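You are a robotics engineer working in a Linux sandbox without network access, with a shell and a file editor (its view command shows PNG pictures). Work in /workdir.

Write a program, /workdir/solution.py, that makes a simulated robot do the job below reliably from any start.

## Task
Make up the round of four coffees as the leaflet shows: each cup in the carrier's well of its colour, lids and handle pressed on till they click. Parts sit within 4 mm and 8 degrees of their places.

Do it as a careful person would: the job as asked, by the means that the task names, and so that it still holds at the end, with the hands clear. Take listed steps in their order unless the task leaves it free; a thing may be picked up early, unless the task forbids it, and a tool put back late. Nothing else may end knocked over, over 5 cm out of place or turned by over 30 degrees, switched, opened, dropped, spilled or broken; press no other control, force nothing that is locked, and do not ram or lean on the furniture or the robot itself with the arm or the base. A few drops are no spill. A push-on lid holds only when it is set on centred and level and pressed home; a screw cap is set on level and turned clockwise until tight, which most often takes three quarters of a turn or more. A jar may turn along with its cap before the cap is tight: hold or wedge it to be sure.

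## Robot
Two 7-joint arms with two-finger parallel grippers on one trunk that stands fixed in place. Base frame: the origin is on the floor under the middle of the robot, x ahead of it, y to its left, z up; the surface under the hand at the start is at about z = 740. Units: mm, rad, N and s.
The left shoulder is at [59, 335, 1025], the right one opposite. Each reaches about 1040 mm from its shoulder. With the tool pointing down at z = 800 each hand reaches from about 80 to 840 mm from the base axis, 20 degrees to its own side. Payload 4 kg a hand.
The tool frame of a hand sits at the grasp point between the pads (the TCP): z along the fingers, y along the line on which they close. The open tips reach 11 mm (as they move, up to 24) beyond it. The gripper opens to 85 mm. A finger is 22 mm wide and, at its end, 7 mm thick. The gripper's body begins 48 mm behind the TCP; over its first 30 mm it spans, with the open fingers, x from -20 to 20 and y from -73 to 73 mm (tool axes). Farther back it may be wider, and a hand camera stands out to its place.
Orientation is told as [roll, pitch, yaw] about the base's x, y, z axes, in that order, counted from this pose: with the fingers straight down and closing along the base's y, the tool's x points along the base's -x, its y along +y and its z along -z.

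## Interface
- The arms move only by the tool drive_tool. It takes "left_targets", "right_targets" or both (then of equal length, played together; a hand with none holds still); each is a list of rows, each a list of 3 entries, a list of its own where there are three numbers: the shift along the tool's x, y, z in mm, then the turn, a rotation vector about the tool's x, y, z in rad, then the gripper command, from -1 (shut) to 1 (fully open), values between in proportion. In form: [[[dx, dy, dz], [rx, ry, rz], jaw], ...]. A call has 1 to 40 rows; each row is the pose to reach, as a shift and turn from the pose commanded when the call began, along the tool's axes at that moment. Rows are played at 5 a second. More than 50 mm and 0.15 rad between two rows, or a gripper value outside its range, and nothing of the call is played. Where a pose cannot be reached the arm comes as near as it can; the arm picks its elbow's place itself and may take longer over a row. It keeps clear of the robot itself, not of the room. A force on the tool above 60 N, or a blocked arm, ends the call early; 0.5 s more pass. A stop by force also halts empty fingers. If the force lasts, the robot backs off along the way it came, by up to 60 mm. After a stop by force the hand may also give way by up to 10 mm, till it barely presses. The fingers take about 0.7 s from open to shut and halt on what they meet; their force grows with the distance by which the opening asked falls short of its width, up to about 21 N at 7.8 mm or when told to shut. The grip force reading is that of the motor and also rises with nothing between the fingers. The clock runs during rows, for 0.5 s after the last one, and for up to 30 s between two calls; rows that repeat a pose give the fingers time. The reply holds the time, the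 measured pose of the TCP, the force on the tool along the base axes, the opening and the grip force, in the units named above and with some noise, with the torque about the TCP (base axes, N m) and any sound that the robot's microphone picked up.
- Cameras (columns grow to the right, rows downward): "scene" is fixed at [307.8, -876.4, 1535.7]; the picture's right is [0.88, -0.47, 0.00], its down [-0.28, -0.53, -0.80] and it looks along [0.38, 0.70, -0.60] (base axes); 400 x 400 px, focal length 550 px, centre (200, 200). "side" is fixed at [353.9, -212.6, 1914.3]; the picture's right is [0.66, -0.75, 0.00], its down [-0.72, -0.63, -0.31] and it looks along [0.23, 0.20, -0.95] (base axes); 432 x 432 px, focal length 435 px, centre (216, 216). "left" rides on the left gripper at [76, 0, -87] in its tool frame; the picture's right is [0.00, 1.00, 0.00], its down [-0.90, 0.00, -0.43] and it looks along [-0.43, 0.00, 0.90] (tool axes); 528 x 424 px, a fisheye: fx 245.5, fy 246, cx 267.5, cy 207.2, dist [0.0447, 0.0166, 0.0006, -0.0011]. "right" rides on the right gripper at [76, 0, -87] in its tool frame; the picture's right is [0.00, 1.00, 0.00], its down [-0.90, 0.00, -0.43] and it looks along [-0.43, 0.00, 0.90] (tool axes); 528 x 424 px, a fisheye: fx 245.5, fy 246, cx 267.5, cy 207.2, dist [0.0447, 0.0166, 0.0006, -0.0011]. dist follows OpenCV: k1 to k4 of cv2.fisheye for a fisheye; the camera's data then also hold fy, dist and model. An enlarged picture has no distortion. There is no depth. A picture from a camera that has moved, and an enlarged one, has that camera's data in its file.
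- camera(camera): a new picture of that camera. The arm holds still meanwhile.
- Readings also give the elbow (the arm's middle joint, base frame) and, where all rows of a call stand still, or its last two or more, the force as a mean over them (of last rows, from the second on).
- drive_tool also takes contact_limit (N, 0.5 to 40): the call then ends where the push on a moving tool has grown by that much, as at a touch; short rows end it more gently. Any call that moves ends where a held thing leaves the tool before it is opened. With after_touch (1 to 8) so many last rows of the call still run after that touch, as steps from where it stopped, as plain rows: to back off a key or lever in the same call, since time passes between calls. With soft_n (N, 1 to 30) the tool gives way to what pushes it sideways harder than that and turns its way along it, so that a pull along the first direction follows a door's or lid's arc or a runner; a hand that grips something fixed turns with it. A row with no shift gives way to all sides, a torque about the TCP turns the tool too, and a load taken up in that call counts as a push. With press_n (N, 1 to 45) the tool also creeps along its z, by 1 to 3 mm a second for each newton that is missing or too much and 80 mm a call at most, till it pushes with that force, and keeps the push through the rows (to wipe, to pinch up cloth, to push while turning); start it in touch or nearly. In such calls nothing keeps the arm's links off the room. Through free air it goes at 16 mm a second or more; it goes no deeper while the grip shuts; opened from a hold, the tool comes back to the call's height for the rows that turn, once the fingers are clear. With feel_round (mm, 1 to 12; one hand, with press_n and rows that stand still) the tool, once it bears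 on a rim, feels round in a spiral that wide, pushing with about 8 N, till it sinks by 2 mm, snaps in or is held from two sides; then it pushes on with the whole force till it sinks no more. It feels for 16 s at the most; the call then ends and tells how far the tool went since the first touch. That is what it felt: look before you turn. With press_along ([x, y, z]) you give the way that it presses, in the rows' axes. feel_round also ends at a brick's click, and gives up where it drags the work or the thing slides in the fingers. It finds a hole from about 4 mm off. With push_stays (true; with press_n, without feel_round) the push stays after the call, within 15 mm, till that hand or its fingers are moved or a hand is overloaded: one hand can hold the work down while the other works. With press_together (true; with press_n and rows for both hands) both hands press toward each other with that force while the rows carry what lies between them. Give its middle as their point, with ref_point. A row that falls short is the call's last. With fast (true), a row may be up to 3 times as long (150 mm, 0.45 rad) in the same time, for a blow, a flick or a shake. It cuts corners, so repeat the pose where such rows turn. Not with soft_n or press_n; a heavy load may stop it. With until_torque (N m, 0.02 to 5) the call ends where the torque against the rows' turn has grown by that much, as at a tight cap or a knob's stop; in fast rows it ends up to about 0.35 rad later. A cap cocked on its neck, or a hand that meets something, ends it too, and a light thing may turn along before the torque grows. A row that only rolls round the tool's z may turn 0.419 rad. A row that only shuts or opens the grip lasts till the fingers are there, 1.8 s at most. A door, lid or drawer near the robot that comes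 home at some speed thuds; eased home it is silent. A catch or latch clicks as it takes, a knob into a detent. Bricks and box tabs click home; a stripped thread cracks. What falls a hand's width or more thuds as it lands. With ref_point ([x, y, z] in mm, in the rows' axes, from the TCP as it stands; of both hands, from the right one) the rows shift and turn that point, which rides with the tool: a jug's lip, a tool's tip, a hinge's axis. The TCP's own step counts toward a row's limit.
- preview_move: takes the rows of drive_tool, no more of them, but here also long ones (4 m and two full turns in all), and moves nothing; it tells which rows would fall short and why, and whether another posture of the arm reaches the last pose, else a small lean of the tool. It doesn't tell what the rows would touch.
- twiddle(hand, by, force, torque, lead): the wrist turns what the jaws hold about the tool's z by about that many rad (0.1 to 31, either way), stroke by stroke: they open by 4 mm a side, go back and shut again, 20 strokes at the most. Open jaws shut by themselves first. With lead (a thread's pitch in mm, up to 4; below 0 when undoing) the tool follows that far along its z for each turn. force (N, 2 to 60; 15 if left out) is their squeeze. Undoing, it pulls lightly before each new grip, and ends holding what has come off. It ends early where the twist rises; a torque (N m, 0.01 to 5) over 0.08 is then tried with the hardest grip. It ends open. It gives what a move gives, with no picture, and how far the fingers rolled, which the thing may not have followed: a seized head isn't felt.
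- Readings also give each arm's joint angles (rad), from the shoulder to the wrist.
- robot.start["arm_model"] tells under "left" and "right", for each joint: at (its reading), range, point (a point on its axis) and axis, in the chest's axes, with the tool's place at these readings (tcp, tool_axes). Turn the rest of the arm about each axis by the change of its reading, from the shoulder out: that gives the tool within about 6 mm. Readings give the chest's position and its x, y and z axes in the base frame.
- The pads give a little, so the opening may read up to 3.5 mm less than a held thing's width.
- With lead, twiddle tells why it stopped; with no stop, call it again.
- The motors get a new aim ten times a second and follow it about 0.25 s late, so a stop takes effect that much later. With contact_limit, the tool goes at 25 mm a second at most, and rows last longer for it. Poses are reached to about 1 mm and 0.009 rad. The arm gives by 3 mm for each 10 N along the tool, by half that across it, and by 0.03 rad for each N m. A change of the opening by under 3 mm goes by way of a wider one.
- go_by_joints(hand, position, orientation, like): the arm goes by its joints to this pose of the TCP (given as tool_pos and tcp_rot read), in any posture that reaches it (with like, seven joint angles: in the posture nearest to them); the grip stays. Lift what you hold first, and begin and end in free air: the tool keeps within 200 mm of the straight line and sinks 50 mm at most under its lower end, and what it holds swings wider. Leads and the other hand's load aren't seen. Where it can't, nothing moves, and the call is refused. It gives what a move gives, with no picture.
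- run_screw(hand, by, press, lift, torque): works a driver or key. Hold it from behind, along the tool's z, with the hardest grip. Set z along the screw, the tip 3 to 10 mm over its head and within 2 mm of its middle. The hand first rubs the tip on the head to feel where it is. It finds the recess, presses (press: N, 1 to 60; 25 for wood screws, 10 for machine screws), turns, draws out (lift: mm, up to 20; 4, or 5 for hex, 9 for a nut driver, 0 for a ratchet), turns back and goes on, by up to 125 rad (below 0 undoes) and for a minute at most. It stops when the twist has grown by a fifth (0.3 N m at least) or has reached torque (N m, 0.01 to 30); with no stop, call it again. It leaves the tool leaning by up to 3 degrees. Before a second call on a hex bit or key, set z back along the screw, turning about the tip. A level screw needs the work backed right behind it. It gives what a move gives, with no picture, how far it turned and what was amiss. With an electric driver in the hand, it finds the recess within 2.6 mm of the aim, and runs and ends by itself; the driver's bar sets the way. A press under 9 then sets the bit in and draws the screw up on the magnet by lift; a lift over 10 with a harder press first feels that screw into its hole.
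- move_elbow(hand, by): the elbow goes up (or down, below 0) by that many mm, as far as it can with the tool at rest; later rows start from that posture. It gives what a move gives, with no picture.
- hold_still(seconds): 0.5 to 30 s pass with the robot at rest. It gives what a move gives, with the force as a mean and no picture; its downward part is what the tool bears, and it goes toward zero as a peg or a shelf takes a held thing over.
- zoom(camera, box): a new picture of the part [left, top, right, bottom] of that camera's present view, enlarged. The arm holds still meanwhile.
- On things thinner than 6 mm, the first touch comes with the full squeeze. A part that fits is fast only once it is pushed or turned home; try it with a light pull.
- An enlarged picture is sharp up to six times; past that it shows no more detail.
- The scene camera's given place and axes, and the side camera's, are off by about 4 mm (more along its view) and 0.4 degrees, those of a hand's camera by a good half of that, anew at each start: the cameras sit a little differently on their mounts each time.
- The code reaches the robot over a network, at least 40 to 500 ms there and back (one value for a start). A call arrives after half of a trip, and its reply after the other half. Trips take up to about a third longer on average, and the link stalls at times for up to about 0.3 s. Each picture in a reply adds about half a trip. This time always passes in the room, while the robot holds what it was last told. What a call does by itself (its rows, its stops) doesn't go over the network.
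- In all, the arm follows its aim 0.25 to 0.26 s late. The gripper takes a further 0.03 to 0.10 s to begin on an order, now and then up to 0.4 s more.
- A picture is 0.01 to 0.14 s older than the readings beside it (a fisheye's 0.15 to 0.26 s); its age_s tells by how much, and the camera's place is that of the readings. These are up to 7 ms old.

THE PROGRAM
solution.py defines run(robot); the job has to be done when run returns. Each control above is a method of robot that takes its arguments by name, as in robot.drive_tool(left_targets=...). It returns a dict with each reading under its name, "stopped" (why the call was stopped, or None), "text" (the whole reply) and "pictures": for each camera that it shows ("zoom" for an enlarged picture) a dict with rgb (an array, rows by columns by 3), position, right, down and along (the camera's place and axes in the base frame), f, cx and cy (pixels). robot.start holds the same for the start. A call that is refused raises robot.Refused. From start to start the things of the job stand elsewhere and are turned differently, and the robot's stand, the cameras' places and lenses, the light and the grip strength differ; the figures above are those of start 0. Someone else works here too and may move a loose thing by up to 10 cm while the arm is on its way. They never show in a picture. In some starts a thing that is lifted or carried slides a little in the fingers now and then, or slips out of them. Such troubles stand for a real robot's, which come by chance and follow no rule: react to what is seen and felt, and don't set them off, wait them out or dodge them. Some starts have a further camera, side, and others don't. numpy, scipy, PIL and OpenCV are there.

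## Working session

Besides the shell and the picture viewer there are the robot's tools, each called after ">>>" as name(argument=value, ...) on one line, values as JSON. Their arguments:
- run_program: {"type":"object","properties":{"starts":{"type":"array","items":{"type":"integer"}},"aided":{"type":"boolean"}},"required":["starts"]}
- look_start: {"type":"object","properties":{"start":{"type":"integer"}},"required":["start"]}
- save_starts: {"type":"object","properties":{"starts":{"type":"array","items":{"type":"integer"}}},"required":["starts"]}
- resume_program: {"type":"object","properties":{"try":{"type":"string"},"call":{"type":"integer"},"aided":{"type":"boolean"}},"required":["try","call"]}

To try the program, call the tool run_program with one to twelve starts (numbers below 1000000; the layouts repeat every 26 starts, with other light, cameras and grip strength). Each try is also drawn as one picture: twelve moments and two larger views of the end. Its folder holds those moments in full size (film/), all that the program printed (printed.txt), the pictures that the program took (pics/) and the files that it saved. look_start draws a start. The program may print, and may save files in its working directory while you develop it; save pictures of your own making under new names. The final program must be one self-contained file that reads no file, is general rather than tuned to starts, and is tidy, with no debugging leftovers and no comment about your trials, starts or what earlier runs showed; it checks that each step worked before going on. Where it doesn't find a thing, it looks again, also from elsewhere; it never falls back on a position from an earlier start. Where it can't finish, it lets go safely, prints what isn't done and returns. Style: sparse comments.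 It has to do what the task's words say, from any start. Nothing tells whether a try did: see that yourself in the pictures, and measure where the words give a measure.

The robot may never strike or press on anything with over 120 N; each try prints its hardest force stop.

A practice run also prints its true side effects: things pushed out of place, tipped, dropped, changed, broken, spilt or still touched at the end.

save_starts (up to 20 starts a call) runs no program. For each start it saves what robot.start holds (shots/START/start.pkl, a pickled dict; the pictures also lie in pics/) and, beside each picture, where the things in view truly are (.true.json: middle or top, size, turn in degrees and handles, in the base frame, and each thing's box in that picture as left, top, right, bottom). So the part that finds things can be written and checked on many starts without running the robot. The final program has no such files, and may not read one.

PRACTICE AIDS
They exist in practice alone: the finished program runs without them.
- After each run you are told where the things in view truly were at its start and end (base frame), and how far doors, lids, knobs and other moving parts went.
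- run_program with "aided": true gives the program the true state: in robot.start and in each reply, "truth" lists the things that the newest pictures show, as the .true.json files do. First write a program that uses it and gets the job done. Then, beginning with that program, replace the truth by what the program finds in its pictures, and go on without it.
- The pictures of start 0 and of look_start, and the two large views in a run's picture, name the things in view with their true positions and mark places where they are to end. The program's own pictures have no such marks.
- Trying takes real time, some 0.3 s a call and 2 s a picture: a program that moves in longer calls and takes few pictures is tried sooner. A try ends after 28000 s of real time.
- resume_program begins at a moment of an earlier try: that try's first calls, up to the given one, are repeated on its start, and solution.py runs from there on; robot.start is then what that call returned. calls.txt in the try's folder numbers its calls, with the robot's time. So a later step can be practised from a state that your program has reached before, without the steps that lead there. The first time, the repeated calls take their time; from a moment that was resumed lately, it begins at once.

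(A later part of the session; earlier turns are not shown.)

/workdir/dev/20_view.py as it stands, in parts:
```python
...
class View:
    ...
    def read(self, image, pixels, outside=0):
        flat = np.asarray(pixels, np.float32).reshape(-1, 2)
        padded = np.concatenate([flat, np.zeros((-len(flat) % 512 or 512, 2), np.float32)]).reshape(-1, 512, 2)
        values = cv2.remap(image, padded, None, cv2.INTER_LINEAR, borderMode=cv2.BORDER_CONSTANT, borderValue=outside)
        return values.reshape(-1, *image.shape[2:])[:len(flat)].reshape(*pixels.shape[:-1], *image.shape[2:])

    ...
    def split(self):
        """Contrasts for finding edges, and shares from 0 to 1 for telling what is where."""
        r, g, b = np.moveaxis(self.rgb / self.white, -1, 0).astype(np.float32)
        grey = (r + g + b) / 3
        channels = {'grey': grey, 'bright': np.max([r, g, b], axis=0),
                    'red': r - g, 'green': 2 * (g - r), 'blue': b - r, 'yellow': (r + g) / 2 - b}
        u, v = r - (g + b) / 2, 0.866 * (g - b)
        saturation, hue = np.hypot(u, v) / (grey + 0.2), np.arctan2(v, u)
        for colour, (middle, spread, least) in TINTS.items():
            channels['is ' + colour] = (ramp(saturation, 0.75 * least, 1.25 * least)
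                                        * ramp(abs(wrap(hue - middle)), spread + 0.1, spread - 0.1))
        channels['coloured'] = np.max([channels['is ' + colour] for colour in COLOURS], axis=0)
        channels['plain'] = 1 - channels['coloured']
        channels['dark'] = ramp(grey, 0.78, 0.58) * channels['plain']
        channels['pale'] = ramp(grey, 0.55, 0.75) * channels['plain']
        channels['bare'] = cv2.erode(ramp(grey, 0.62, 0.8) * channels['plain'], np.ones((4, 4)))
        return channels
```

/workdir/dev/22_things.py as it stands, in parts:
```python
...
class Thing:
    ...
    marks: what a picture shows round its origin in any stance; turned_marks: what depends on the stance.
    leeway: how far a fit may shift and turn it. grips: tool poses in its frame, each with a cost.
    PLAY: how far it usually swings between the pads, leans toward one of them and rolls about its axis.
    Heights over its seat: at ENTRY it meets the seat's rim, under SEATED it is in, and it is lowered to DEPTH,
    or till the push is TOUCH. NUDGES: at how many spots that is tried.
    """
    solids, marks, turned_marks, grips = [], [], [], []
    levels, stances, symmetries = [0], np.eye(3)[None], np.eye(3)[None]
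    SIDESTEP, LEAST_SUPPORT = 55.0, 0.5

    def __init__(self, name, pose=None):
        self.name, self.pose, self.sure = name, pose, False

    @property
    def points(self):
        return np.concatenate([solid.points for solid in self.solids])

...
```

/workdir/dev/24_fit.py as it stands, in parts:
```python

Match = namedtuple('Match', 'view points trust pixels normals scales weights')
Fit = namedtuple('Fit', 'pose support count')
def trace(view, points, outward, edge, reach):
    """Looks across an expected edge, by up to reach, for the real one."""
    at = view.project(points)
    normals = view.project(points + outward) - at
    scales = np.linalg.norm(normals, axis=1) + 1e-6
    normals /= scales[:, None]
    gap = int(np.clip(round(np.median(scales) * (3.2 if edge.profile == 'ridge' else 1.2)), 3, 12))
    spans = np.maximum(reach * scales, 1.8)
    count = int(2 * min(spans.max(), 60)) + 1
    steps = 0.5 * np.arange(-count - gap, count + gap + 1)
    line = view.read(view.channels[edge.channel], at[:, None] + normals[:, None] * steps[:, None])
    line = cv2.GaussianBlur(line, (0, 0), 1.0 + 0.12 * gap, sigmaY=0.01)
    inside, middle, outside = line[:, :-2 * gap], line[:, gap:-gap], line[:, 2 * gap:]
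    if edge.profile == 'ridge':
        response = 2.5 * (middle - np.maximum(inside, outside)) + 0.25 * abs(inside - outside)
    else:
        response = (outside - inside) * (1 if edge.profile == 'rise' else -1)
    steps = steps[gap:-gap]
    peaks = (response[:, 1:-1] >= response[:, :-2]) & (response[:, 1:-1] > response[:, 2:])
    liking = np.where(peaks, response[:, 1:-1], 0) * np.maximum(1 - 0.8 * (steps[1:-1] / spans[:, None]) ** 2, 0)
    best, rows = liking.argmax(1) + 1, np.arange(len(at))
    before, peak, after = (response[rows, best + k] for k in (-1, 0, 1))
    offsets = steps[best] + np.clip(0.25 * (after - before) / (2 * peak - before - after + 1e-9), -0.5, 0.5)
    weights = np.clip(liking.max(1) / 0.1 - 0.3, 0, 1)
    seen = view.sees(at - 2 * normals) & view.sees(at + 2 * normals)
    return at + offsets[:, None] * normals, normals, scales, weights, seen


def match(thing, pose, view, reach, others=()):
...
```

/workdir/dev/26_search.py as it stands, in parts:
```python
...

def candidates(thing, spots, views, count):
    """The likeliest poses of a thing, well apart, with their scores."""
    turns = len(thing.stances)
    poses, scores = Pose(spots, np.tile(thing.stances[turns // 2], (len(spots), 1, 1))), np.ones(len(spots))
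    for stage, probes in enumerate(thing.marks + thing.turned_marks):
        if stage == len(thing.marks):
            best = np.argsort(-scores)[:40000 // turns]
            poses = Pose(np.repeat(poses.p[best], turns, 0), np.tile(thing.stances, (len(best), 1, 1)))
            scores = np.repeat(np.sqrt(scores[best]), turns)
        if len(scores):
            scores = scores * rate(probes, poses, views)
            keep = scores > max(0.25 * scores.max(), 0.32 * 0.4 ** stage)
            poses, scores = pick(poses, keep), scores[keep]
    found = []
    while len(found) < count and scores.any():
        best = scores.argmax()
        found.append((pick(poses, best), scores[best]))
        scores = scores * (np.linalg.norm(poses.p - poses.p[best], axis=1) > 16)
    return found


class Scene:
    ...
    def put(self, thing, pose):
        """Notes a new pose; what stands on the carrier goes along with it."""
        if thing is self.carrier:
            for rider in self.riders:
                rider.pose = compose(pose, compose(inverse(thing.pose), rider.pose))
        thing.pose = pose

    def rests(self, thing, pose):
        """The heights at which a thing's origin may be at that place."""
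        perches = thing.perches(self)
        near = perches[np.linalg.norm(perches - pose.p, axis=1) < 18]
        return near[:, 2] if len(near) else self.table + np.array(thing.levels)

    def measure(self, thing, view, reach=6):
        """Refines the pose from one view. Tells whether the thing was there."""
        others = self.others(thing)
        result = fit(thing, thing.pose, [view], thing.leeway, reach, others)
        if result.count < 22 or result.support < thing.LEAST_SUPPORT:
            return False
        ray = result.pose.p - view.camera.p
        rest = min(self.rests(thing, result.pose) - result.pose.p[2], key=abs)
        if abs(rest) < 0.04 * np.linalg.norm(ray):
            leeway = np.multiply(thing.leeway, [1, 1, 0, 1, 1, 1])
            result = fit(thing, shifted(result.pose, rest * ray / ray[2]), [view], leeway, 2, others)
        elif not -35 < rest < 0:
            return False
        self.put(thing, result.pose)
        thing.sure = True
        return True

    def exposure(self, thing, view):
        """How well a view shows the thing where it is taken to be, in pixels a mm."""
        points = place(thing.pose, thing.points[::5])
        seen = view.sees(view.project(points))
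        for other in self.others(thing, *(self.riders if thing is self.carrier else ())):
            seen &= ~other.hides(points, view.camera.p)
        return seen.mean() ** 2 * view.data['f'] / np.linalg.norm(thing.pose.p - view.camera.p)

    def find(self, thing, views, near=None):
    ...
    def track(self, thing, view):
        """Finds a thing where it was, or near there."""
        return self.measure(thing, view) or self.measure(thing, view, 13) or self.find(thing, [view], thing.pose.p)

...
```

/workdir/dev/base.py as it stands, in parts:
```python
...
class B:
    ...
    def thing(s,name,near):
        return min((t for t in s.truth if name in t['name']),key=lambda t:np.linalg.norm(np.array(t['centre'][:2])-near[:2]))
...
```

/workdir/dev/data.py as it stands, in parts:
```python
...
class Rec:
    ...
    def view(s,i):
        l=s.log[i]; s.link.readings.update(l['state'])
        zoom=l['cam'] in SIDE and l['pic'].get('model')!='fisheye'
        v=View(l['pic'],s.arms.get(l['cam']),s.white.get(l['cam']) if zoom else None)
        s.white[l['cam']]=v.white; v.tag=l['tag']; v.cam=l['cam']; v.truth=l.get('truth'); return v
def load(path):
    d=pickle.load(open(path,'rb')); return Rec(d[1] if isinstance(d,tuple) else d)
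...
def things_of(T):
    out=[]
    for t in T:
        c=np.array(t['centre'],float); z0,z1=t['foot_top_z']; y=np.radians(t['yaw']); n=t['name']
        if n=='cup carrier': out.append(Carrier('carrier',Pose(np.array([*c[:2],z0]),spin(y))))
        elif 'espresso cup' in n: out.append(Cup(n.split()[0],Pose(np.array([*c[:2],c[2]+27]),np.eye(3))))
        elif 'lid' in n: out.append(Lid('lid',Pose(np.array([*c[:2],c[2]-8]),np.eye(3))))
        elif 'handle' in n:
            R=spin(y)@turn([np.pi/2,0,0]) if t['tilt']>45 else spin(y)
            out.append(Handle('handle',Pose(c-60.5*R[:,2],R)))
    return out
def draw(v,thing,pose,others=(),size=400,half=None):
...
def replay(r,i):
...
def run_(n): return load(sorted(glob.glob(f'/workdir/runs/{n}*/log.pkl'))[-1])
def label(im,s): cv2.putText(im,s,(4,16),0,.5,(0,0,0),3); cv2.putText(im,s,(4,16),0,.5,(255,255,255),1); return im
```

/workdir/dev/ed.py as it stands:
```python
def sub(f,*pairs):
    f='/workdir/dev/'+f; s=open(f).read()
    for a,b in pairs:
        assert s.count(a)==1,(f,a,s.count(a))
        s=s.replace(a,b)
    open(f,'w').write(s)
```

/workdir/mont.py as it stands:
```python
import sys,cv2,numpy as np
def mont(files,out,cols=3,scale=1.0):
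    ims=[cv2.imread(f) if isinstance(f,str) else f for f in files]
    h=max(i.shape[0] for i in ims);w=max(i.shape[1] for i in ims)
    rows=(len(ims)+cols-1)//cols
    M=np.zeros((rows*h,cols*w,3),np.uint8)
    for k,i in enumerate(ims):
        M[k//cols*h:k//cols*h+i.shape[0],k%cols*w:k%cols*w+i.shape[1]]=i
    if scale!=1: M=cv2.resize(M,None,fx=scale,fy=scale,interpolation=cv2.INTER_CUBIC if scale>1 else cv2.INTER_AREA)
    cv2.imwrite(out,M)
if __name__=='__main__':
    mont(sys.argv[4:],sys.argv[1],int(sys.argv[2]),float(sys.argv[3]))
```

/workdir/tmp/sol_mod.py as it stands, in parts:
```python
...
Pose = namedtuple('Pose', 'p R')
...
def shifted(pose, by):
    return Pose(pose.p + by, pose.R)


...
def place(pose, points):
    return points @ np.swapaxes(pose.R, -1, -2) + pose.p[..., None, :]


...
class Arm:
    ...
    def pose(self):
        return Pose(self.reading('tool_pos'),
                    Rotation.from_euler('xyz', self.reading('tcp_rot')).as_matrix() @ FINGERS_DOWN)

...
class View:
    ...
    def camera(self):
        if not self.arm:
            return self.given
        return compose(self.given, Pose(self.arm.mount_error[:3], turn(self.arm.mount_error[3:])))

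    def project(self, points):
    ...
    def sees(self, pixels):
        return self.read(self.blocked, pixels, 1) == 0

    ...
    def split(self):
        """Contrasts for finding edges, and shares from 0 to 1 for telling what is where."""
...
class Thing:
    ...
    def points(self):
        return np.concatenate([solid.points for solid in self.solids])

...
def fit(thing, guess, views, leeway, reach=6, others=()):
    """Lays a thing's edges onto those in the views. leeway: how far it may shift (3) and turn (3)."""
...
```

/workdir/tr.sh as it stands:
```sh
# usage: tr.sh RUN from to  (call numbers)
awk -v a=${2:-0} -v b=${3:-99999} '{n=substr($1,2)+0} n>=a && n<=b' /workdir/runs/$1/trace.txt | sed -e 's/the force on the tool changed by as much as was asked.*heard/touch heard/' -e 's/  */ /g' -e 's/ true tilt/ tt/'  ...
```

View /workdir/tmp/a.png

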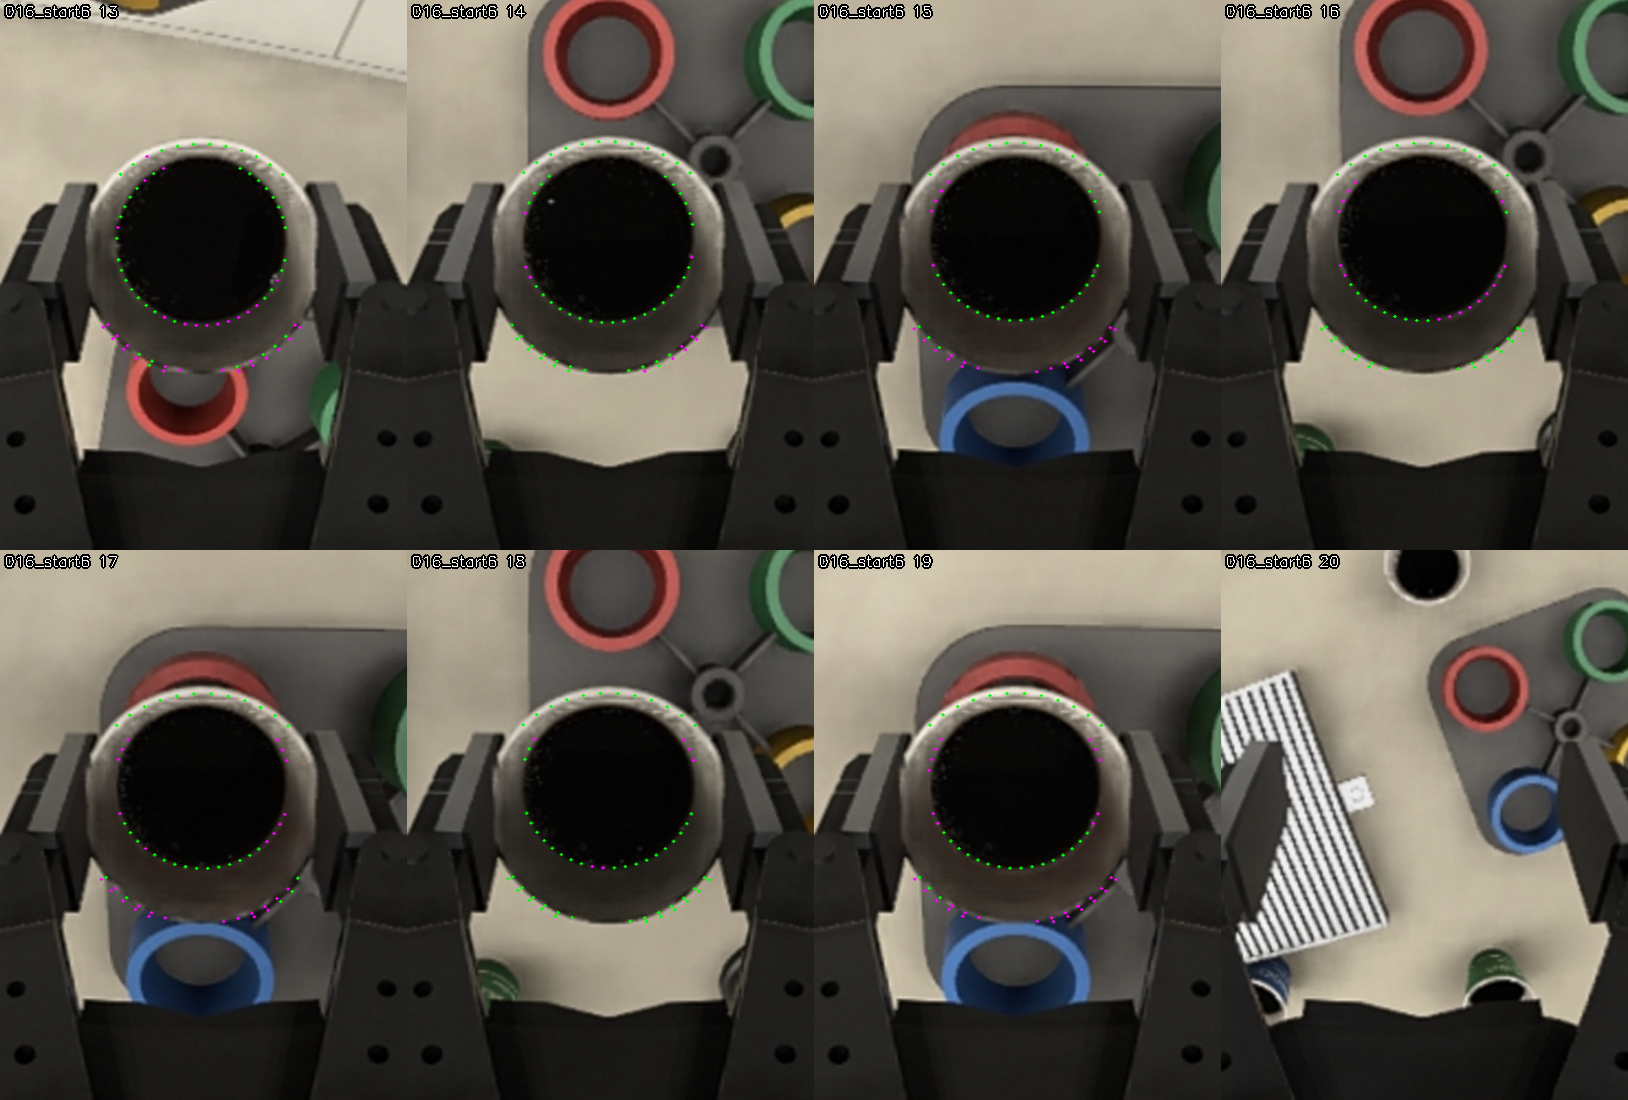

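```bash
cd /workdir && export PYTHONPATH=dev:$PYTHONPATH OMP_NUM_THREADS=1 OPENBLAS_NUM_THREADS=1 && W=170 sh tr.sh 016_start6 376 470 | grep -v "measure.* cup " | grep -E "==|find|measure|SETB|jaw" | cut -c1-150 | head -40; for s in 1 4 7 8; do echo "--- $s"; grep -B7 SETBACK runs/016_start$s/trace.txt | sed -e 's/  */ /g' -e 's/the force on the tool changed.*heard/touch/' | cut -c1-135; done
```

```text
[380 488s] measure True sup 0.74/334 carrier (661.8 10.5 755.5) tilt 0.0 yaw -89.5 ERR (-1.2 0.5 0.5) tt 0 yaw -89.0
[380 488s] measure False sup 0.02/68 lid (633.2 -76.7 748.0) tilt 0.0 ERR (-10.8 69.3 -0.0)!! tt 0 yaw -1.0
[380 488s] measure False sup 0.01/68 lid (633.2 -76.7 748.0) tilt 0.0 ERR (-10.8 69.3 -0.0)!! tt 0 yaw -1.0
[380 488s] measure False sup 0.17/41 lid (573.2 -216.7 748.0) tilt 0.0 ERR (-70.8 -70.7 -0.0)!! tt 0 yaw -1.0
[380 488s] measure True sup 0.88/67 lid (643.2 -145.5 748.0) tilt 0.0 ERR (-0.8 0.5 -0.0) tt 0 yaw -1.0
[380 488s] find lid True (643.2 -145.5 740.0)
[380 488s] measure True sup 0.75/167 handle (550.6 -183.1 748.0) tilt 90.0 ERR (-0.4 0.9 -0.0) tt 90 yaw 13.0
[380 488s] measure True sup 1.00/90 lid (706.7 56.8 802.5) tilt 0.0 ERR (-1.3 -0.2 -0.5) tt 0 yaw -112.0
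[394 505s] jaw 70.0 -> 70.7 grip 0.0 (613.8 -34.1 814.3) F (0.7 0.2 0.2)
[394 505s] == cover cpu 39
[399 510s] measure True sup 0.99/105 lid (643.4 -146.0 748.0) tilt 0.0 ERR (-0.6 0.0 -0.0) tt 0 yaw -1.0
[399 510s] measure True sup 0.67/140 handle (550.9 -183.4 748.0) tilt 90.0 ERR (-0.1 0.6 -0.0) tt 90 yaw 13.0
[403 517s] measure True sup 0.99/93 lid (643.6 -146.5 748.0) tilt 0.0 ERR (-0.4 -0.5 -0.0) tt 0 yaw -1.0
[409 523s] jaw 0 -> 57.4 grip 29.5 (642.4 -147.0 760.4) F (0.7 -0.3 -0.5)
[416 530s] measure True sup 0.73/266 carrier (661.9 11.0 755.5) tilt 0.0 yaw -89.4 ERR (-1.1 1.0 0.5) tt 0 yaw -89.0
[416 530s] measure True sup 0.96/84 lid (499.2 -36.4 748.0) tilt 0.0 ERR (0.2 -0.4 -0.0) tt 0 yaw -73.0
[416 530s] measure True sup 0.83/24 lid (706.5 57.1 802.5) tilt 0.0 ERR (-1.5 0.1 -0.5) tt 0 yaw -112.0
[416 530s] measure True sup 0.97/94 lid (615.8 -36.2 802.5) tilt 0.0 ERR (-0.2 0.8 -0.5) tt 0 yaw 56.0
[431 549s] jaw 70.0 -> 70.3 grip 0.0 (615.1 56.2 814.2) F (0.6 0.1 0.1)
[431 549s] == cover cpu 41
[436 554s] measure True sup 1.00/94 lid (498.9 -36.2 748.0) tilt 0.0 ERR (-0.1 -0.2 -0.0) tt 0 yaw -73.0
[436 554s] measure True sup 0.87/164 handle (550.6 -182.6 748.0) tilt 90.0 ERR (-0.4 1.4 -0.0) tt 90 yaw 13.0
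[440 561s] measure True sup 0.85/96 lid (499.5 -36.3 748.0) tilt 0.0 ERR (0.5 -0.3 -0.0) tt 0 yaw -73.0
[443 565s] jaw 0 -> 57.1 grip 30.0 (498.5 -36.2 762.7) F (0.5 -0.5 -0.5)
[450 572s] measure True sup 0.79/210 carrier (662.2 10.5 755.5) tilt 0.0 yaw -89.6 ERR (-0.8 -0.5 0.5) tt 0 yaw -89.0
[450 572s] measure True sup 0.91/95 lid (707.1 56.7 802.5) tilt 0.0 ERR (-0.9 -0.3 -0.5) tt 0 yaw -112.0
[450 572s] measure True sup 0.91/28 lid (616.0 -36.3 802.5) tilt 0.0 ERR (-0.0 0.7 -0.5) tt 0 yaw 56.0
[450 572s] measure False sup 0.00/0 lid (617.2 55.8 802.5) tilt 0.0 ERR (1.2 -0.2 -0.5) tt 0 yaw 22.0
[466 594s] jaw 70.0 -> 70.1 grip 0.0 (710.0 -35.1 817.0) F (-0.3 0.0 0.3)
[466 594s] == stand_handle cpu 47
--- 1
[34 58s] == serve red cup cpu 8
[36 61s] at left (579 179 847) yaw (-146) tilt (9) j (0.5 0.7 0.3 1.6 -0.1 0.8 -0.8)
[38 63s] pic 7 left
[38 63s] measure False sup 0.10/123 red cup (578.8 179.3 767.0) tilt 0.0 ERR (-4.2 29.3 -18.0)!! true tilt 0 yaw 171.0
[38 63s] measure False sup 0.16/113 red cup (578.8 179.3 767.0) tilt 0.0 ERR (-4.2 29.3 -18.0)!! true tilt 0 yaw 171.0
[38 63s] measure True sup 0.78/109 red cup (582.1 149.8 784.0) tilt 0.0 ERR (-0.9 -0.2 -1.0) true tilt 0 yaw 171.0
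[38 63s] find red cup True (582.1 149.8 811.0)
[38 63s] SETBACK the red cup has moved
--- 4
[75 115s] at left (764 220 852) yaw (-158) tilt (17) j (0.4 1.0 0.4 1.0 -0.2 0.9 -0.5)
[77 116s] pic 14 left
[77 116s] measure True sup 0.69/109 green cup (765.2 215.3 767.0) tilt 0.0 ERR (0.2 0.3 0.0) true tilt 0 yaw 138.0
[81 121s] pic 15 left
[81 121s] measure False sup 0.39/109 green cup (765.2 215.3 767.0) tilt 0.0 ERR (0.2 0.3 0.0) true tilt 0 yaw 138.0
[81 121s] measure False sup 0.32/110 green cup (765.2 215.3 767.0) tilt 0.0 ERR (0.2 0.3 0.0) true tilt 0 yaw 138.0
[81 121s] find green cup False 
[81 121s] SETBACK the green cup is not where it was
--- 7
[93 130s] measure True sup 0.64/139 green cup (626.4 241.0 767.0) tilt 0.0 ERR (10.4 -5.0 -18.0)!! true tilt 0 yaw 2.0
[93 130s] find green cup True (626.4 241.0 794.0)
[95 134s] at left (626 241 847) yaw (169) tilt (9) j (0.2 0.7 -0.0 1.5 -0.0 0.8 0.0)
[97 135s] pic 19 left
[97 135s] measure False sup 0.29/118 green cup (626.4 241.0 767.0) tilt 0.0 ERR (10.4 -5.0 -18.0)!! true tilt 0 yaw 2.0
[97 135s] measure False sup 0.28/120 green cup (626.4 241.0 767.0) tilt 0.0 ERR (10.4 -5.0 -18.0)!! true tilt 0 yaw 2.0
[97 135s] find green cup False 
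[97 135s] SETBACK the green cup is not where it was
--
[173 227s] measure False sup 0.42/111 red cup (667.5 38.6 773.5) tilt 0.0 ERR (-0.5 0.6 -0.5) true tilt 0 yaw -32.0
[173 227s] measure False sup 0.48/96 green cup (668.7 -55.4 773.5) tilt 0.0 ERR (-0.3 0.6 -0.5) true tilt 0 yaw -21.0
[175 232s] at right (577 38 888) yaw (-90) tilt (0) j (0.4 1.0 -0.7 0.9 0.6 1.4 0.7)
[179 237s] pic 34 right
[179 237s] hold sup 0.77/67 (13.5 0.2 -5.7) open 50.2 blue cup (577.8 45.9 814.3) tilt 13.3 ERR (-0.2 7.9 7.3)!! true tilt 0 yaw -162.0
[179 237s] stayed True [(0.73, 285), (0.39, 117), (0.0, 0)]
[185 246s] drive_tool stopped: stopped in row 8 (right hand): touch: None (575.7 26.5 809.1) F (-0.7 0.2 -0.3) open 50.2
[186 247s] SETBACK the blue cup did not go into its place
--- 8
[116 165s] pic 22 left
[116 165s] measure False sup 0.48/140 blue cup (685.0 105.6 767.0) tilt 0.0 ERR (0.0 0.6 -0.0) true tilt 0 yaw 133.0
[116 165s] measure False sup 0.40/139 blue cup (685.0 105.6 767.0) tilt 0.0 ERR (0.0 0.6 -0.0) true tilt 0 yaw 133.0
[116 165s] measure False sup 0.48/140 blue cup (685.0 101.6 767.0) tilt 0.0 ERR (0.0 -3.4 -0.0)!! true tilt 0 yaw 133.0
[116 165s] measure False sup 0.33/134 blue cup (689.0 97.6 784.0) tilt 0.0 ERR (4.0 -7.4 17.0)!! true tilt 0 yaw 133.0
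[116 165s] measure False sup 0.17/131 blue cup (689.0 117.6 767.0) tilt 0.0 ERR (4.0 12.6 -0.0)!! true tilt 0 yaw 133.0
[116 165s] find blue cup False 
[116 165s] SETBACK the blue cup is not where it was
```

```bash
cd /workdir && export PYTHONPATH=dev:$PYTHONPATH OMP_NUM_THREADS=1 OPENBLAS_NUM_THREADS=1 && cat > tmp/cups.py <<'E'
# collects cup crops with truth: (run, pic, colour, held, pose)
from data import *
RUNS=[p.split('/')[-2] for p in sorted(glob.glob('/workdir/runs/01[5-9]_*/log.pkl')+glob.glob('/workdir/runs/02*_*/log.pkl'))]
def cases(runs=RUNS):
    for name in runs:
        r=run_(name)
        for i,l in enumerate(r.log):
            if not np.any(l['arms'][l['cam']][0]) or not l['truth']: continue
            sc,a,v=replay(r,i)
            ts=things_of(v.truth); src=[o for o in v.truth if any(k in o['name'] for k in('carrier','espresso'))]
            for t,o in zip(ts,src):
                if not isinstance(t,Cup) or o['tilt']>1: continue
                if any(isinstance(x,Lid) and np.linalg.norm(x.pose.p-t.pose.p)<15 for x in ts): continue
                held=a.load is not None and a.load.name==t.name
                if not held: t.pose.p[2]=min((794,811.4,800.5),key=lambda z:abs(z-t.pose.p[2]))
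                others=[x for x in ts if x is not t and not (isinstance(x,Carrier) and False)]
                d=np.linalg.norm(t.pose.p-v.camera.p)
                if d<330 and v.sees(v.project(t.pose.p[None]))[0]: yield name,i,t,held,v,others,d
if __name__=='__main__':
    out=[]
    for name,i,t,held,v,others,d in cases():
        f=fit(t,t.pose,[v],(1,1,0.7,0,0,0),2,others)
        if f.count>55: out.append((f.support,held,d,label(draw(v,t,f.pose,others,260),f'{name[-6:]} {i} {f.support:.2f} {d:.0f}')))
    s=np.array([o[0] for o in out]); print(len(s),np.quantile(s,[0,.02,.05,.1,.25,.5,.75]))
    out.sort(key=lambda o:o[0]); ims=[o[3] for o in out if o[2]<230][:24]
    cv2.imwrite('tmp/a.png',np.vstack([np.hstack(ims[i:i+6]) for i in range(0,24,6)]))
E
python3 tmp/cups.py
```

```text
691 [0.24 0.38 0.48 0.59 0.73 0.83 0.88]
```

View /workdir/tmp/a.png

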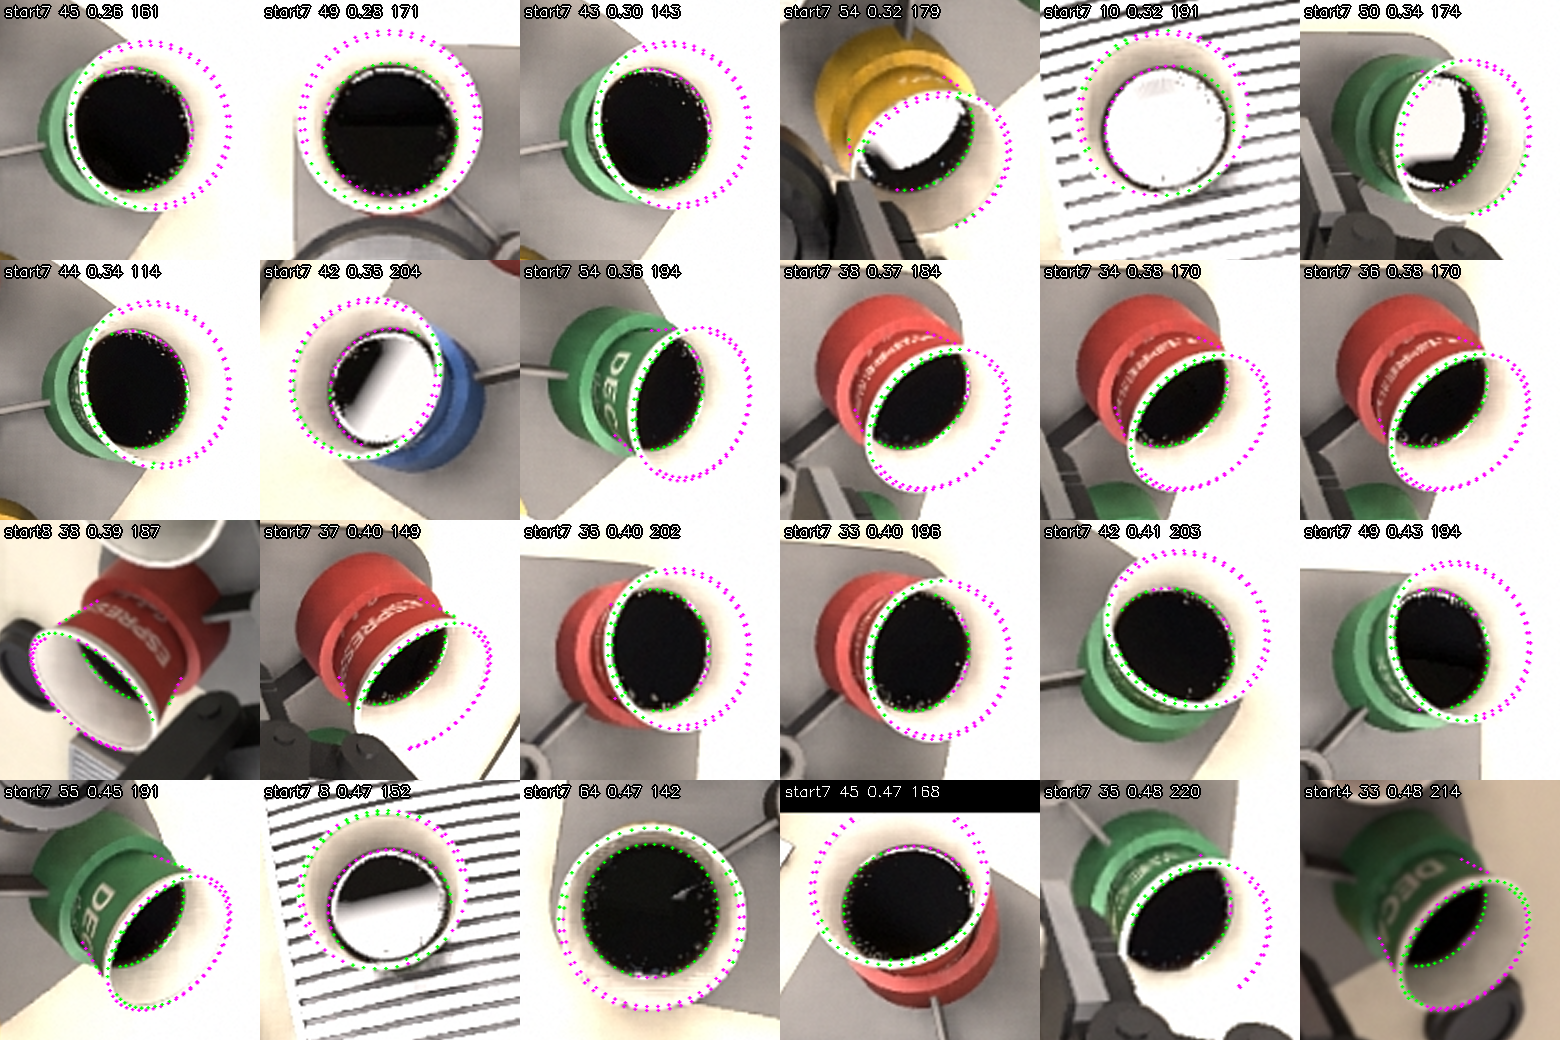

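```bash
cd /workdir && export PYTHONPATH=dev:$PYTHONPATH OMP_NUM_THREADS=1 OPENBLAS_NUM_THREADS=1 && python3 - <<'E'
from ed import sub
sub('20_view.py',
("""        channels['bare'] = cv2""","""        channels['burnt'] = np.float32(self.rgb[..., 1] > 244)
        channels['bare'] = cv2"""))
sub('24_fit.py',
("""    seen = view.sees(at - 2 * normals) & view.sees(at + 2 * normals)
""","""    seen = view.sees(at - 2 * normals) & view.sees(at + 2 * normals)
    burnt = view.read(view.channels['burnt'], at[:, None] + normals[:, None] * np.c_[[-gap / 2, 0, gap / 2]])
    seen &= (weights > 0.5) | (burnt.mean(1) < 0.6)
"""))
E
python3 tmp/cups.py
```

```text
681 [0.24 0.49 0.6  0.67 0.75 0.83 0.88]
```

View /workdir/tmp/a.png

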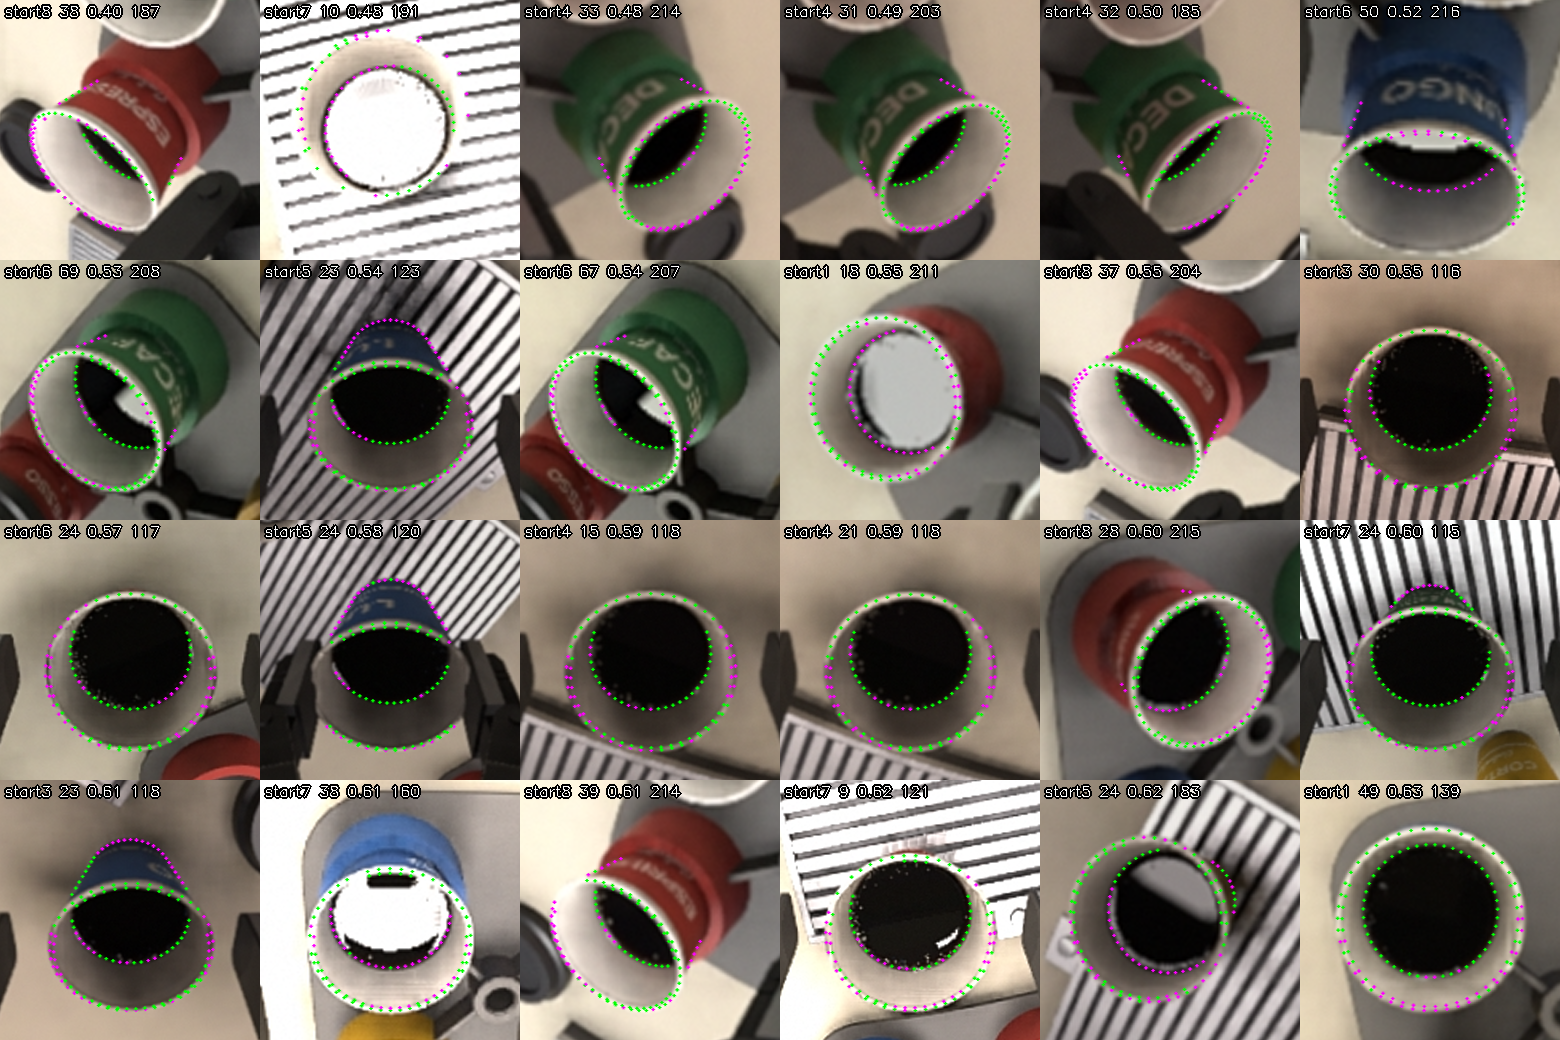

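```bash
cd /workdir && export PYTHONPATH=dev:$PYTHONPATH OMP_NUM_THREADS=1 OPENBLAS_NUM_THREADS=1 && cat > tmp/ev.py <<'E'
# support at truth and at wrong places, errors from perturbed starts; per kind
from data import *
import collections,time
RUNS=[p.split('/')[-2] for p in sorted(glob.glob('/workdir/runs/01[5-9]_*/log.pkl')+glob.glob('/workdir/runs/02*_*/log.pkl'))]
def cases(runs,step=1):
    for name in runs:
        r=run_(name)
        for i,l in list(enumerate(r.log))[::step]:
            if not np.any(l['arms'][l['cam']][0]) or not l['truth']: continue
            sc,a,v=replay(r,i)
            ts=things_of(v.truth); src=[o for o in v.truth if any(k in o['name'] for k in('carrier','espresso'))]
            for t,o in zip(ts,src):
                if not isinstance(t,Handle) and o['tilt']>1: continue
                if isinstance(t,Handle) and t.pose.p[2]>750: continue
                if isinstance(t,Cup) and any(isinstance(x,Lid) and np.linalg.norm(x.pose.p-t.pose.p)<15 for x in ts): continue
                if a.load is not None and np.linalg.norm(a.load.pose.p-t.pose.p)<15: continue
                if isinstance(t,Cup): t.pose.p[2]=min((794,811.2,800.5),key=lambda z:abs(z-t.pose.p[2]))
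                d=np.linalg.norm(t.pose.p-v.camera.p)
                others=[x for x in ts if x is not t]
                if d<420 and v.sees(v.project(place(t.pose,t.points[::5]))).mean()>.7: yield name,i,t,v,others,d
if __name__=='__main__':
    rng=np.random.default_rng(0); R=collections.defaultdict(list)
    variants=eval(sys.argv[1])
    for name,i,t,v,others,d in cases(RUNS,int(sys.argv[2])):
        e=rng.normal(size=2)*2; a=rng.uniform(0,7); w=rng.uniform(15,60)*np.array([np.cos(a),np.sin(a),0])
        lee=np.multiply(t.leeway,[1,1,0,1,1,1])
        for var in variants:
            for k,x in var.items(): setattr(S,k,x)
            f=fit(t,shifted(t.pose,[*e,0]),[v],lee,6,others); g=fit(t,shifted(t.pose,w),[v],lee,6,others)
            if f.count>=22: R[type(t).__name__,'near' if d<190 else 'far',str(var)].append((f.support,np.linalg.norm((f.pose.p-t.pose.p)[:2]),g.support*(g.count>=22)*(np.linalg.norm(g.pose.p-t.pose.p)>6)))
    for k in sorted(R):
        x=np.array(R[k]); print(k,len(x),'true',np.quantile(x[:,0],[.01,.05,.25,.5]),'err',np.quantile(x[:,1],[.5,.95,.99]),'false',np.quantile(x[:,2],[.9,.99,1]))
E
python3 - <<'E'
from ed import sub
sub('24_fit.py',
("    weights = np.clip(liking.max(1) / 0.1 - 0.3, 0, 1)\n",
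 "    weights = np.clip(liking.max(1) / (TH * np.clip(view.read(view.channels['light'], at), LO, 1)) - 0.3, 0, 1)\n"),
("Match = namedtuple","TH, LO = 0.1, 0.35\nMatch = namedtuple"))
sub('20_view.py',
("""        channels['burnt'] =""","""        channels['light'] = cv2.blur(grey, (9, 9))
        channels['burnt'] ="""))
E
time python3 tmp/ev.py "[dict(TH=.1,LO=1),dict(TH=.1,LO=.35),dict(TH=.08,LO=.5)]" 2
```

```text
('Carrier', 'far', "{'TH': 0.08, 'LO': 0.5}") 108 true [0.66 0.71 0.77 0.83] err [0.59 1.37 1.49] false [0.19 0.3  0.3 ]
('Carrier', 'far', "{'TH': 0.1, 'LO': 0.35}") 108 true [0.66 0.71 0.77 0.83] err [0.58 1.37 1.49] false [0.18 0.3  0.3 ]
('Carrier', 'far', "{'TH': 0.1, 'LO': 1}") 108 true [0.6  0.64 0.72 0.79] err [0.57 1.36 1.5 ] false [0.15 0.26 0.26]
('Carrier', 'near', "{'TH': 0.08, 'LO': 0.5}") 18 true [0.69 0.69 0.73 0.75] err [0.45 0.94 1.01] false [0.2  0.22 0.22]
('Carrier', 'near', "{'TH': 0.1, 'LO': 0.35}") 18 true [0.69 0.69 0.73 0.75] err [0.45 0.94 1.01] false [0.17 0.21 0.21]
('Carrier', 'near', "{'TH': 0.1, 'LO': 1}") 18 true [0.62 0.63 0.66 0.7 ] err [0.48 0.9  0.99] false [0.18 0.2  0.2 ]
('Cup', 'far', "{'TH': 0.08, 'LO': 0.5}") 138 true [0.3  0.39 0.55 0.76] err [1.42 3.25 4.98] false [0.23 0.35 0.36]
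('Cup', 'far', "{'TH': 0.1, 'LO': 0.35}") 138 true [0.29 0.39 0.54 0.74] err [1.42 3.34 4.97] false [0.22 0.33 0.33]
('Cup', 'far', "{'TH': 0.1, 'LO': 1}") 138 true [0.29 0.37 0.52 0.71] err [1.4  3.23 4.95] false [0.21 0.28 0.33]
('Cup', 'near', "{'TH': 0.08, 'LO': 0.5}") 181 true [0.39 0.6  0.78 0.84] err [0.55 1.3  2.45] false [0.2  0.3  0.32]
('Cup', 'near', "{'TH': 0.1, 'LO': 0.35}") 181 true [0.45 0.6  0.77 0.84] err [0.55 1.26 1.69] false [0.19 0.3  0.33]
('Cup', 'near', "{'TH': 0.1, 'LO': 1}") 181 true [0.46 0.57 0.75 0.82] err [0.55 1.26 1.69] false [0.18 0.27 0.31]
('Handle', 'far', "{'TH': 0.08, 'LO': 0.5}") 62 true [0.41 0.56 0.59 0.71] err [1.33 5.06 5.75] false [0.4  0.53 0.56]
('Handle', 'far', "{'TH': 0.1, 'LO': 0.35}") 62 true [0.41 0.55 0.58 0.72] err [1.33 5.06 5.75] false [0.4  0.53 0.56]
('Handle', 'far', "{'TH': 0.1, 'LO': 1}") 62 true [0.41 0.54 0.58 0.7 ] err [1.32 4.69 5.68] false [0.39 0.52 0.56]
('Handle', 'near', "{'TH': 0.08, 'LO': 0.5}") 2 true [0.51 0.52 0.55 0.59] err [4.47 6.91 7.13] false [0.56 0.59 0.59]
('Handle', 'near', "{'TH': 0.1, 'LO': 0.35}") 2 true [0.51 0.52 0.55 0.59] err [4.48 6.91 7.13] false [0.51 0.53 0.54]
('Handle', 'near', "{'TH': 0.1, 'LO': 1}") 2 true [0.5  0.51 0.55 0.59] err [4.42 6.9  7.12] false [0.22 0.24 0.24]
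('Lid', 'far', "{'TH': 0.08, 'LO': 0.5}") 234 true [0.44 0.72 0.82 0.92] err [0.83 2.08 4.41] false [0.23 0.39 0.56]
('Lid', 'far', "{'TH': 0.1, 'LO': 0.35}") 234 true [0.44 0.72 0.82 0.92] err [0.83 2.08 4.42] false [0.23 0.39 0.54]
('Lid', 'far', "{'TH': 0.1, 'LO': 1}") 234 true [0.36 0.69 0.8  0.89] err [0.83 2.09 5.61] false [0.21 0.31 0.5 ]
('Lid', 'near', "{'TH': 0.08, 'LO': 0.5}") 64 true [0.48 0.75 0.92 0.97] err [0.7  1.36 1.56] false [0.17 0.34 0.37]
('Lid', 'near', "{'TH': 0.1, 'LO': 0.35}") 64 true [0.48 0.76 0.92 0.97] err [0.7  1.36 1.56] false [0.22 0.34 0.37]
('Lid', 'near', "{'TH': 0.1, 'LO': 1}") 64 true [0.4  0.71 0.89 0.95] err [0.69 1.36 1.54] false [0.17 0.34 0.38]
real	5m22.077s
user	4m39.317s
sys	0m0.509s
```

```bash
cd /workdir && export PYTHONPATH=dev:$PYTHONPATH OMP_NUM_THREADS=1 OPENBLAS_NUM_THREADS=1 && python3 - <<'E'
from ed import sub
sub('24_fit.py',("(TH * np.clip(view.read(view.channels['light'], at), LO, 1))","(0.1 * np.clip(view.read(view.channels['light'], at), 0.35, 1))"),("TH, LO = 0.1, 0.35\n",""))
s=open('dev/26_search.py').read()
a=s.index("    def measure(self"); b=s.index("    def exposure(")
s=s[:a]+'''    def measure(self, thing, view, reach=6):
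        """Refines the pose from one view. Tells whether the thing was there."""
        others, level = self.others(thing), np.multiply(thing.leeway, [1, 1, 0, 1, 1, 1])

        def resting(pose, height, reach):
            ray = pose.p - view.camera.p
            return fit(thing, shifted(pose, (height - pose.p[2]) * ray / ray[2]), [view], level, reach, others)

        free = fit(thing, thing.pose, [view], thing.leeway, reach, others)
        results = [resting(free.pose, height, 3) for height in self.rests(thing, free.pose)]
        if merit(max(results, key=merit)) < 0.7:
            results += [resting(thing.pose, height, reach) for height in self.rests(thing, thing.pose)]
        best = max(results, key=merit)
        lift = free.pose.p[2] - best.pose.p[2]
        if abs(lift) < 0.04 * np.linalg.norm(free.pose.p - view.camera.p):
            best = best._replace(support=max(merit(best), merit(free)))
        elif 0 < lift < 35 and merit(free) > max(merit(best) + 0.2, 0.65):
            best = free
        if merit(best) < thing.LEAST_SUPPORT:
            return False
        self.put(thing, best.pose)
        thing.sure = True
        return True

'''+s[b:]
s=s.replace("return near[:, 2] if len(near)","return near[:1, 2] if len(near)")
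s=s.replace('''def candidates(''','''def merit(result):
    return result.support * (result.count >= 22)


def candidates(''')
open('dev/26_search.py','w').write(s)
sub('22_things.py',("SIDESTEP, LEAST_SUPPORT = 55.0, 0.5","SIDESTEP, LEAST_SUPPORT = 55.0, 0.45"))
E
cat > tmp/ev2.py <<'E'
# track() from the run's own estimate, from a wrong level, and after a move
from data import *
import collections,time
from ev import RUNS
rng=np.random.default_rng(0); R=collections.defaultdict(list)
for name in RUNS[int(sys.argv[1])::int(sys.argv[2])]:
    r=run_(name); L=open(f'/workdir/runs/{name}/trace.txt').read().split('\n')
    for i,l in enumerate(r.log):
        if not np.any(l['arms'][l['cam']][0]) or l['arms'][l['cam']][1] is not None: continue
        sc,a,v=replay(r,i); ts=things_of(v.truth)
        t=min(sc.others(sc.leaflet,sc.carrier),key=lambda t:np.linalg.norm((t.pose.p-a.pose.p)[:2]))
        if t in sc.riders or isinstance(t,Handle) or np.linalg.norm((t.pose.p-a.pose.p)[:2])>30 or a.pose.p[2]>870: continue
        c=[x for x in ts if x.name==t.name]
        if not c: continue
        T=min(c,key=lambda x:np.linalg.norm(x.pose.p-t.pose.p)).pose
        low='low' if a.pose.p[2]-T.p[2]<32 else 'hover'
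        for mode in ('same','level','moved'):
            ang=rng.uniform(0,7); u=np.array([np.cos(ang),np.sin(ang),0]); p=T.p+2*u
            if mode=='level':
                if not isinstance(t,Cup) or low=='low': continue
                p=T.p+rng.uniform(5,20)*u; p[2]=794 if T.p[2]>805 else 811
            if mode=='moved': p=T.p+rng.uniform(25,60)*u
            t.pose=Pose(p,T.R); t0=time.time(); ok=sc.track(t,v); e=t.pose.p-T.p
            R[type(t).__name__,low,mode].append((ok,ok and np.abs(e).max()>3,time.time()-t0))
            if mode!='moved' and (not ok or np.abs(e).max()>3) or ok and np.abs(e).max()>3: print(name,i,t.name,low,mode,ok,e)
for k in sorted(R):
    x=np.array(R[k]); print(k,len(x),'found',x[:,0].mean().round(2),'wrong',x[:,1].sum(),'t',x[:,2].mean().round(2))
E
PYTHONPATH=tmp:$PYTHONPATH; time python3 tmp/ev2.py 0 1
```

```text
015_start0 15 red cup hover level False [ -7.16 -14.24  17.  ]
015_start0 28 green cup hover level False [ -2.43 -15.13  10.  ]
015_start12 21 green cup hover level False [-2.21 18.19 10.  ]
015_start12 34 blue cup hover level False [-17.84   5.44  10.  ]
015_start5 21 green cup hover level False [-14.35  -9.48  10.  ]
015_start5 35 yellow cup hover level False [ 7.56 16.61 10.  ]
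016_start1 8 red cup hover level False [  8.61   5.64 -18.  ]
016_start3 8 red cup hover level False [10.21 -9.73 17.  ]
016_start3 29 yellow cup hover level False [ 5.63 18.75 17.  ]
016_start4 14 green cup hover level False [-6.19 -4.21 17.  ]
016_start4 20 green cup hover level False [-7.4 17.4 17. ]
016_start6 11 red cup hover level False [-10.87   6.    17.  ]
016_start6 36 green cup hover level False [-2.36 15.71 10.  ]
016_start7 8 red cup hover level False [  9.34  13.25 -18.  ]
016_start7 14 red cup hover level False [ 9.24  1.41 10.  ]
016_start7 19 green cup hover level False [  5.19  -6.03 -18.  ]
016_start7 23 green cup hover level False [  5.93 -12.56 -18.  ]
016_start7 61 lid hover moved True [-174.67   49.04   -0.01]
016_start8 21 blue cup hover level False [-17.78   4.78  17.  ]
('Cup', 'hover', 'level') 87 found 0.79 wrong 0.0 t 0.25
('Cup', 'hover', 'moved') 87 found 0.29 wrong 0.0 t 0.47
('Cup', 'hover', 'same') 87 found 1.0 wrong 0.0 t 0.09
('Cup', 'low', 'moved') 43 found 0.6 wrong 0.0 t 0.51
('Cup', 'low', 'same') 43 found 1.0 wrong 0.0 t 0.14
('Lid', 'hover', 'moved') 42 found 1.0 wrong 1.0 t 0.22
('Lid', 'hover', 'same') 42 found 1.0 wrong 0.0 t 0.05
('Lid', 'low', 'moved') 42 found 0.98 wrong 0.0 t 0.24
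('Lid', 'low', 'same') 42 found 1.0 wrong 0.0 t 0.05
real	2m10.451s
user	2m10.103s
sys	0m0.236s
```

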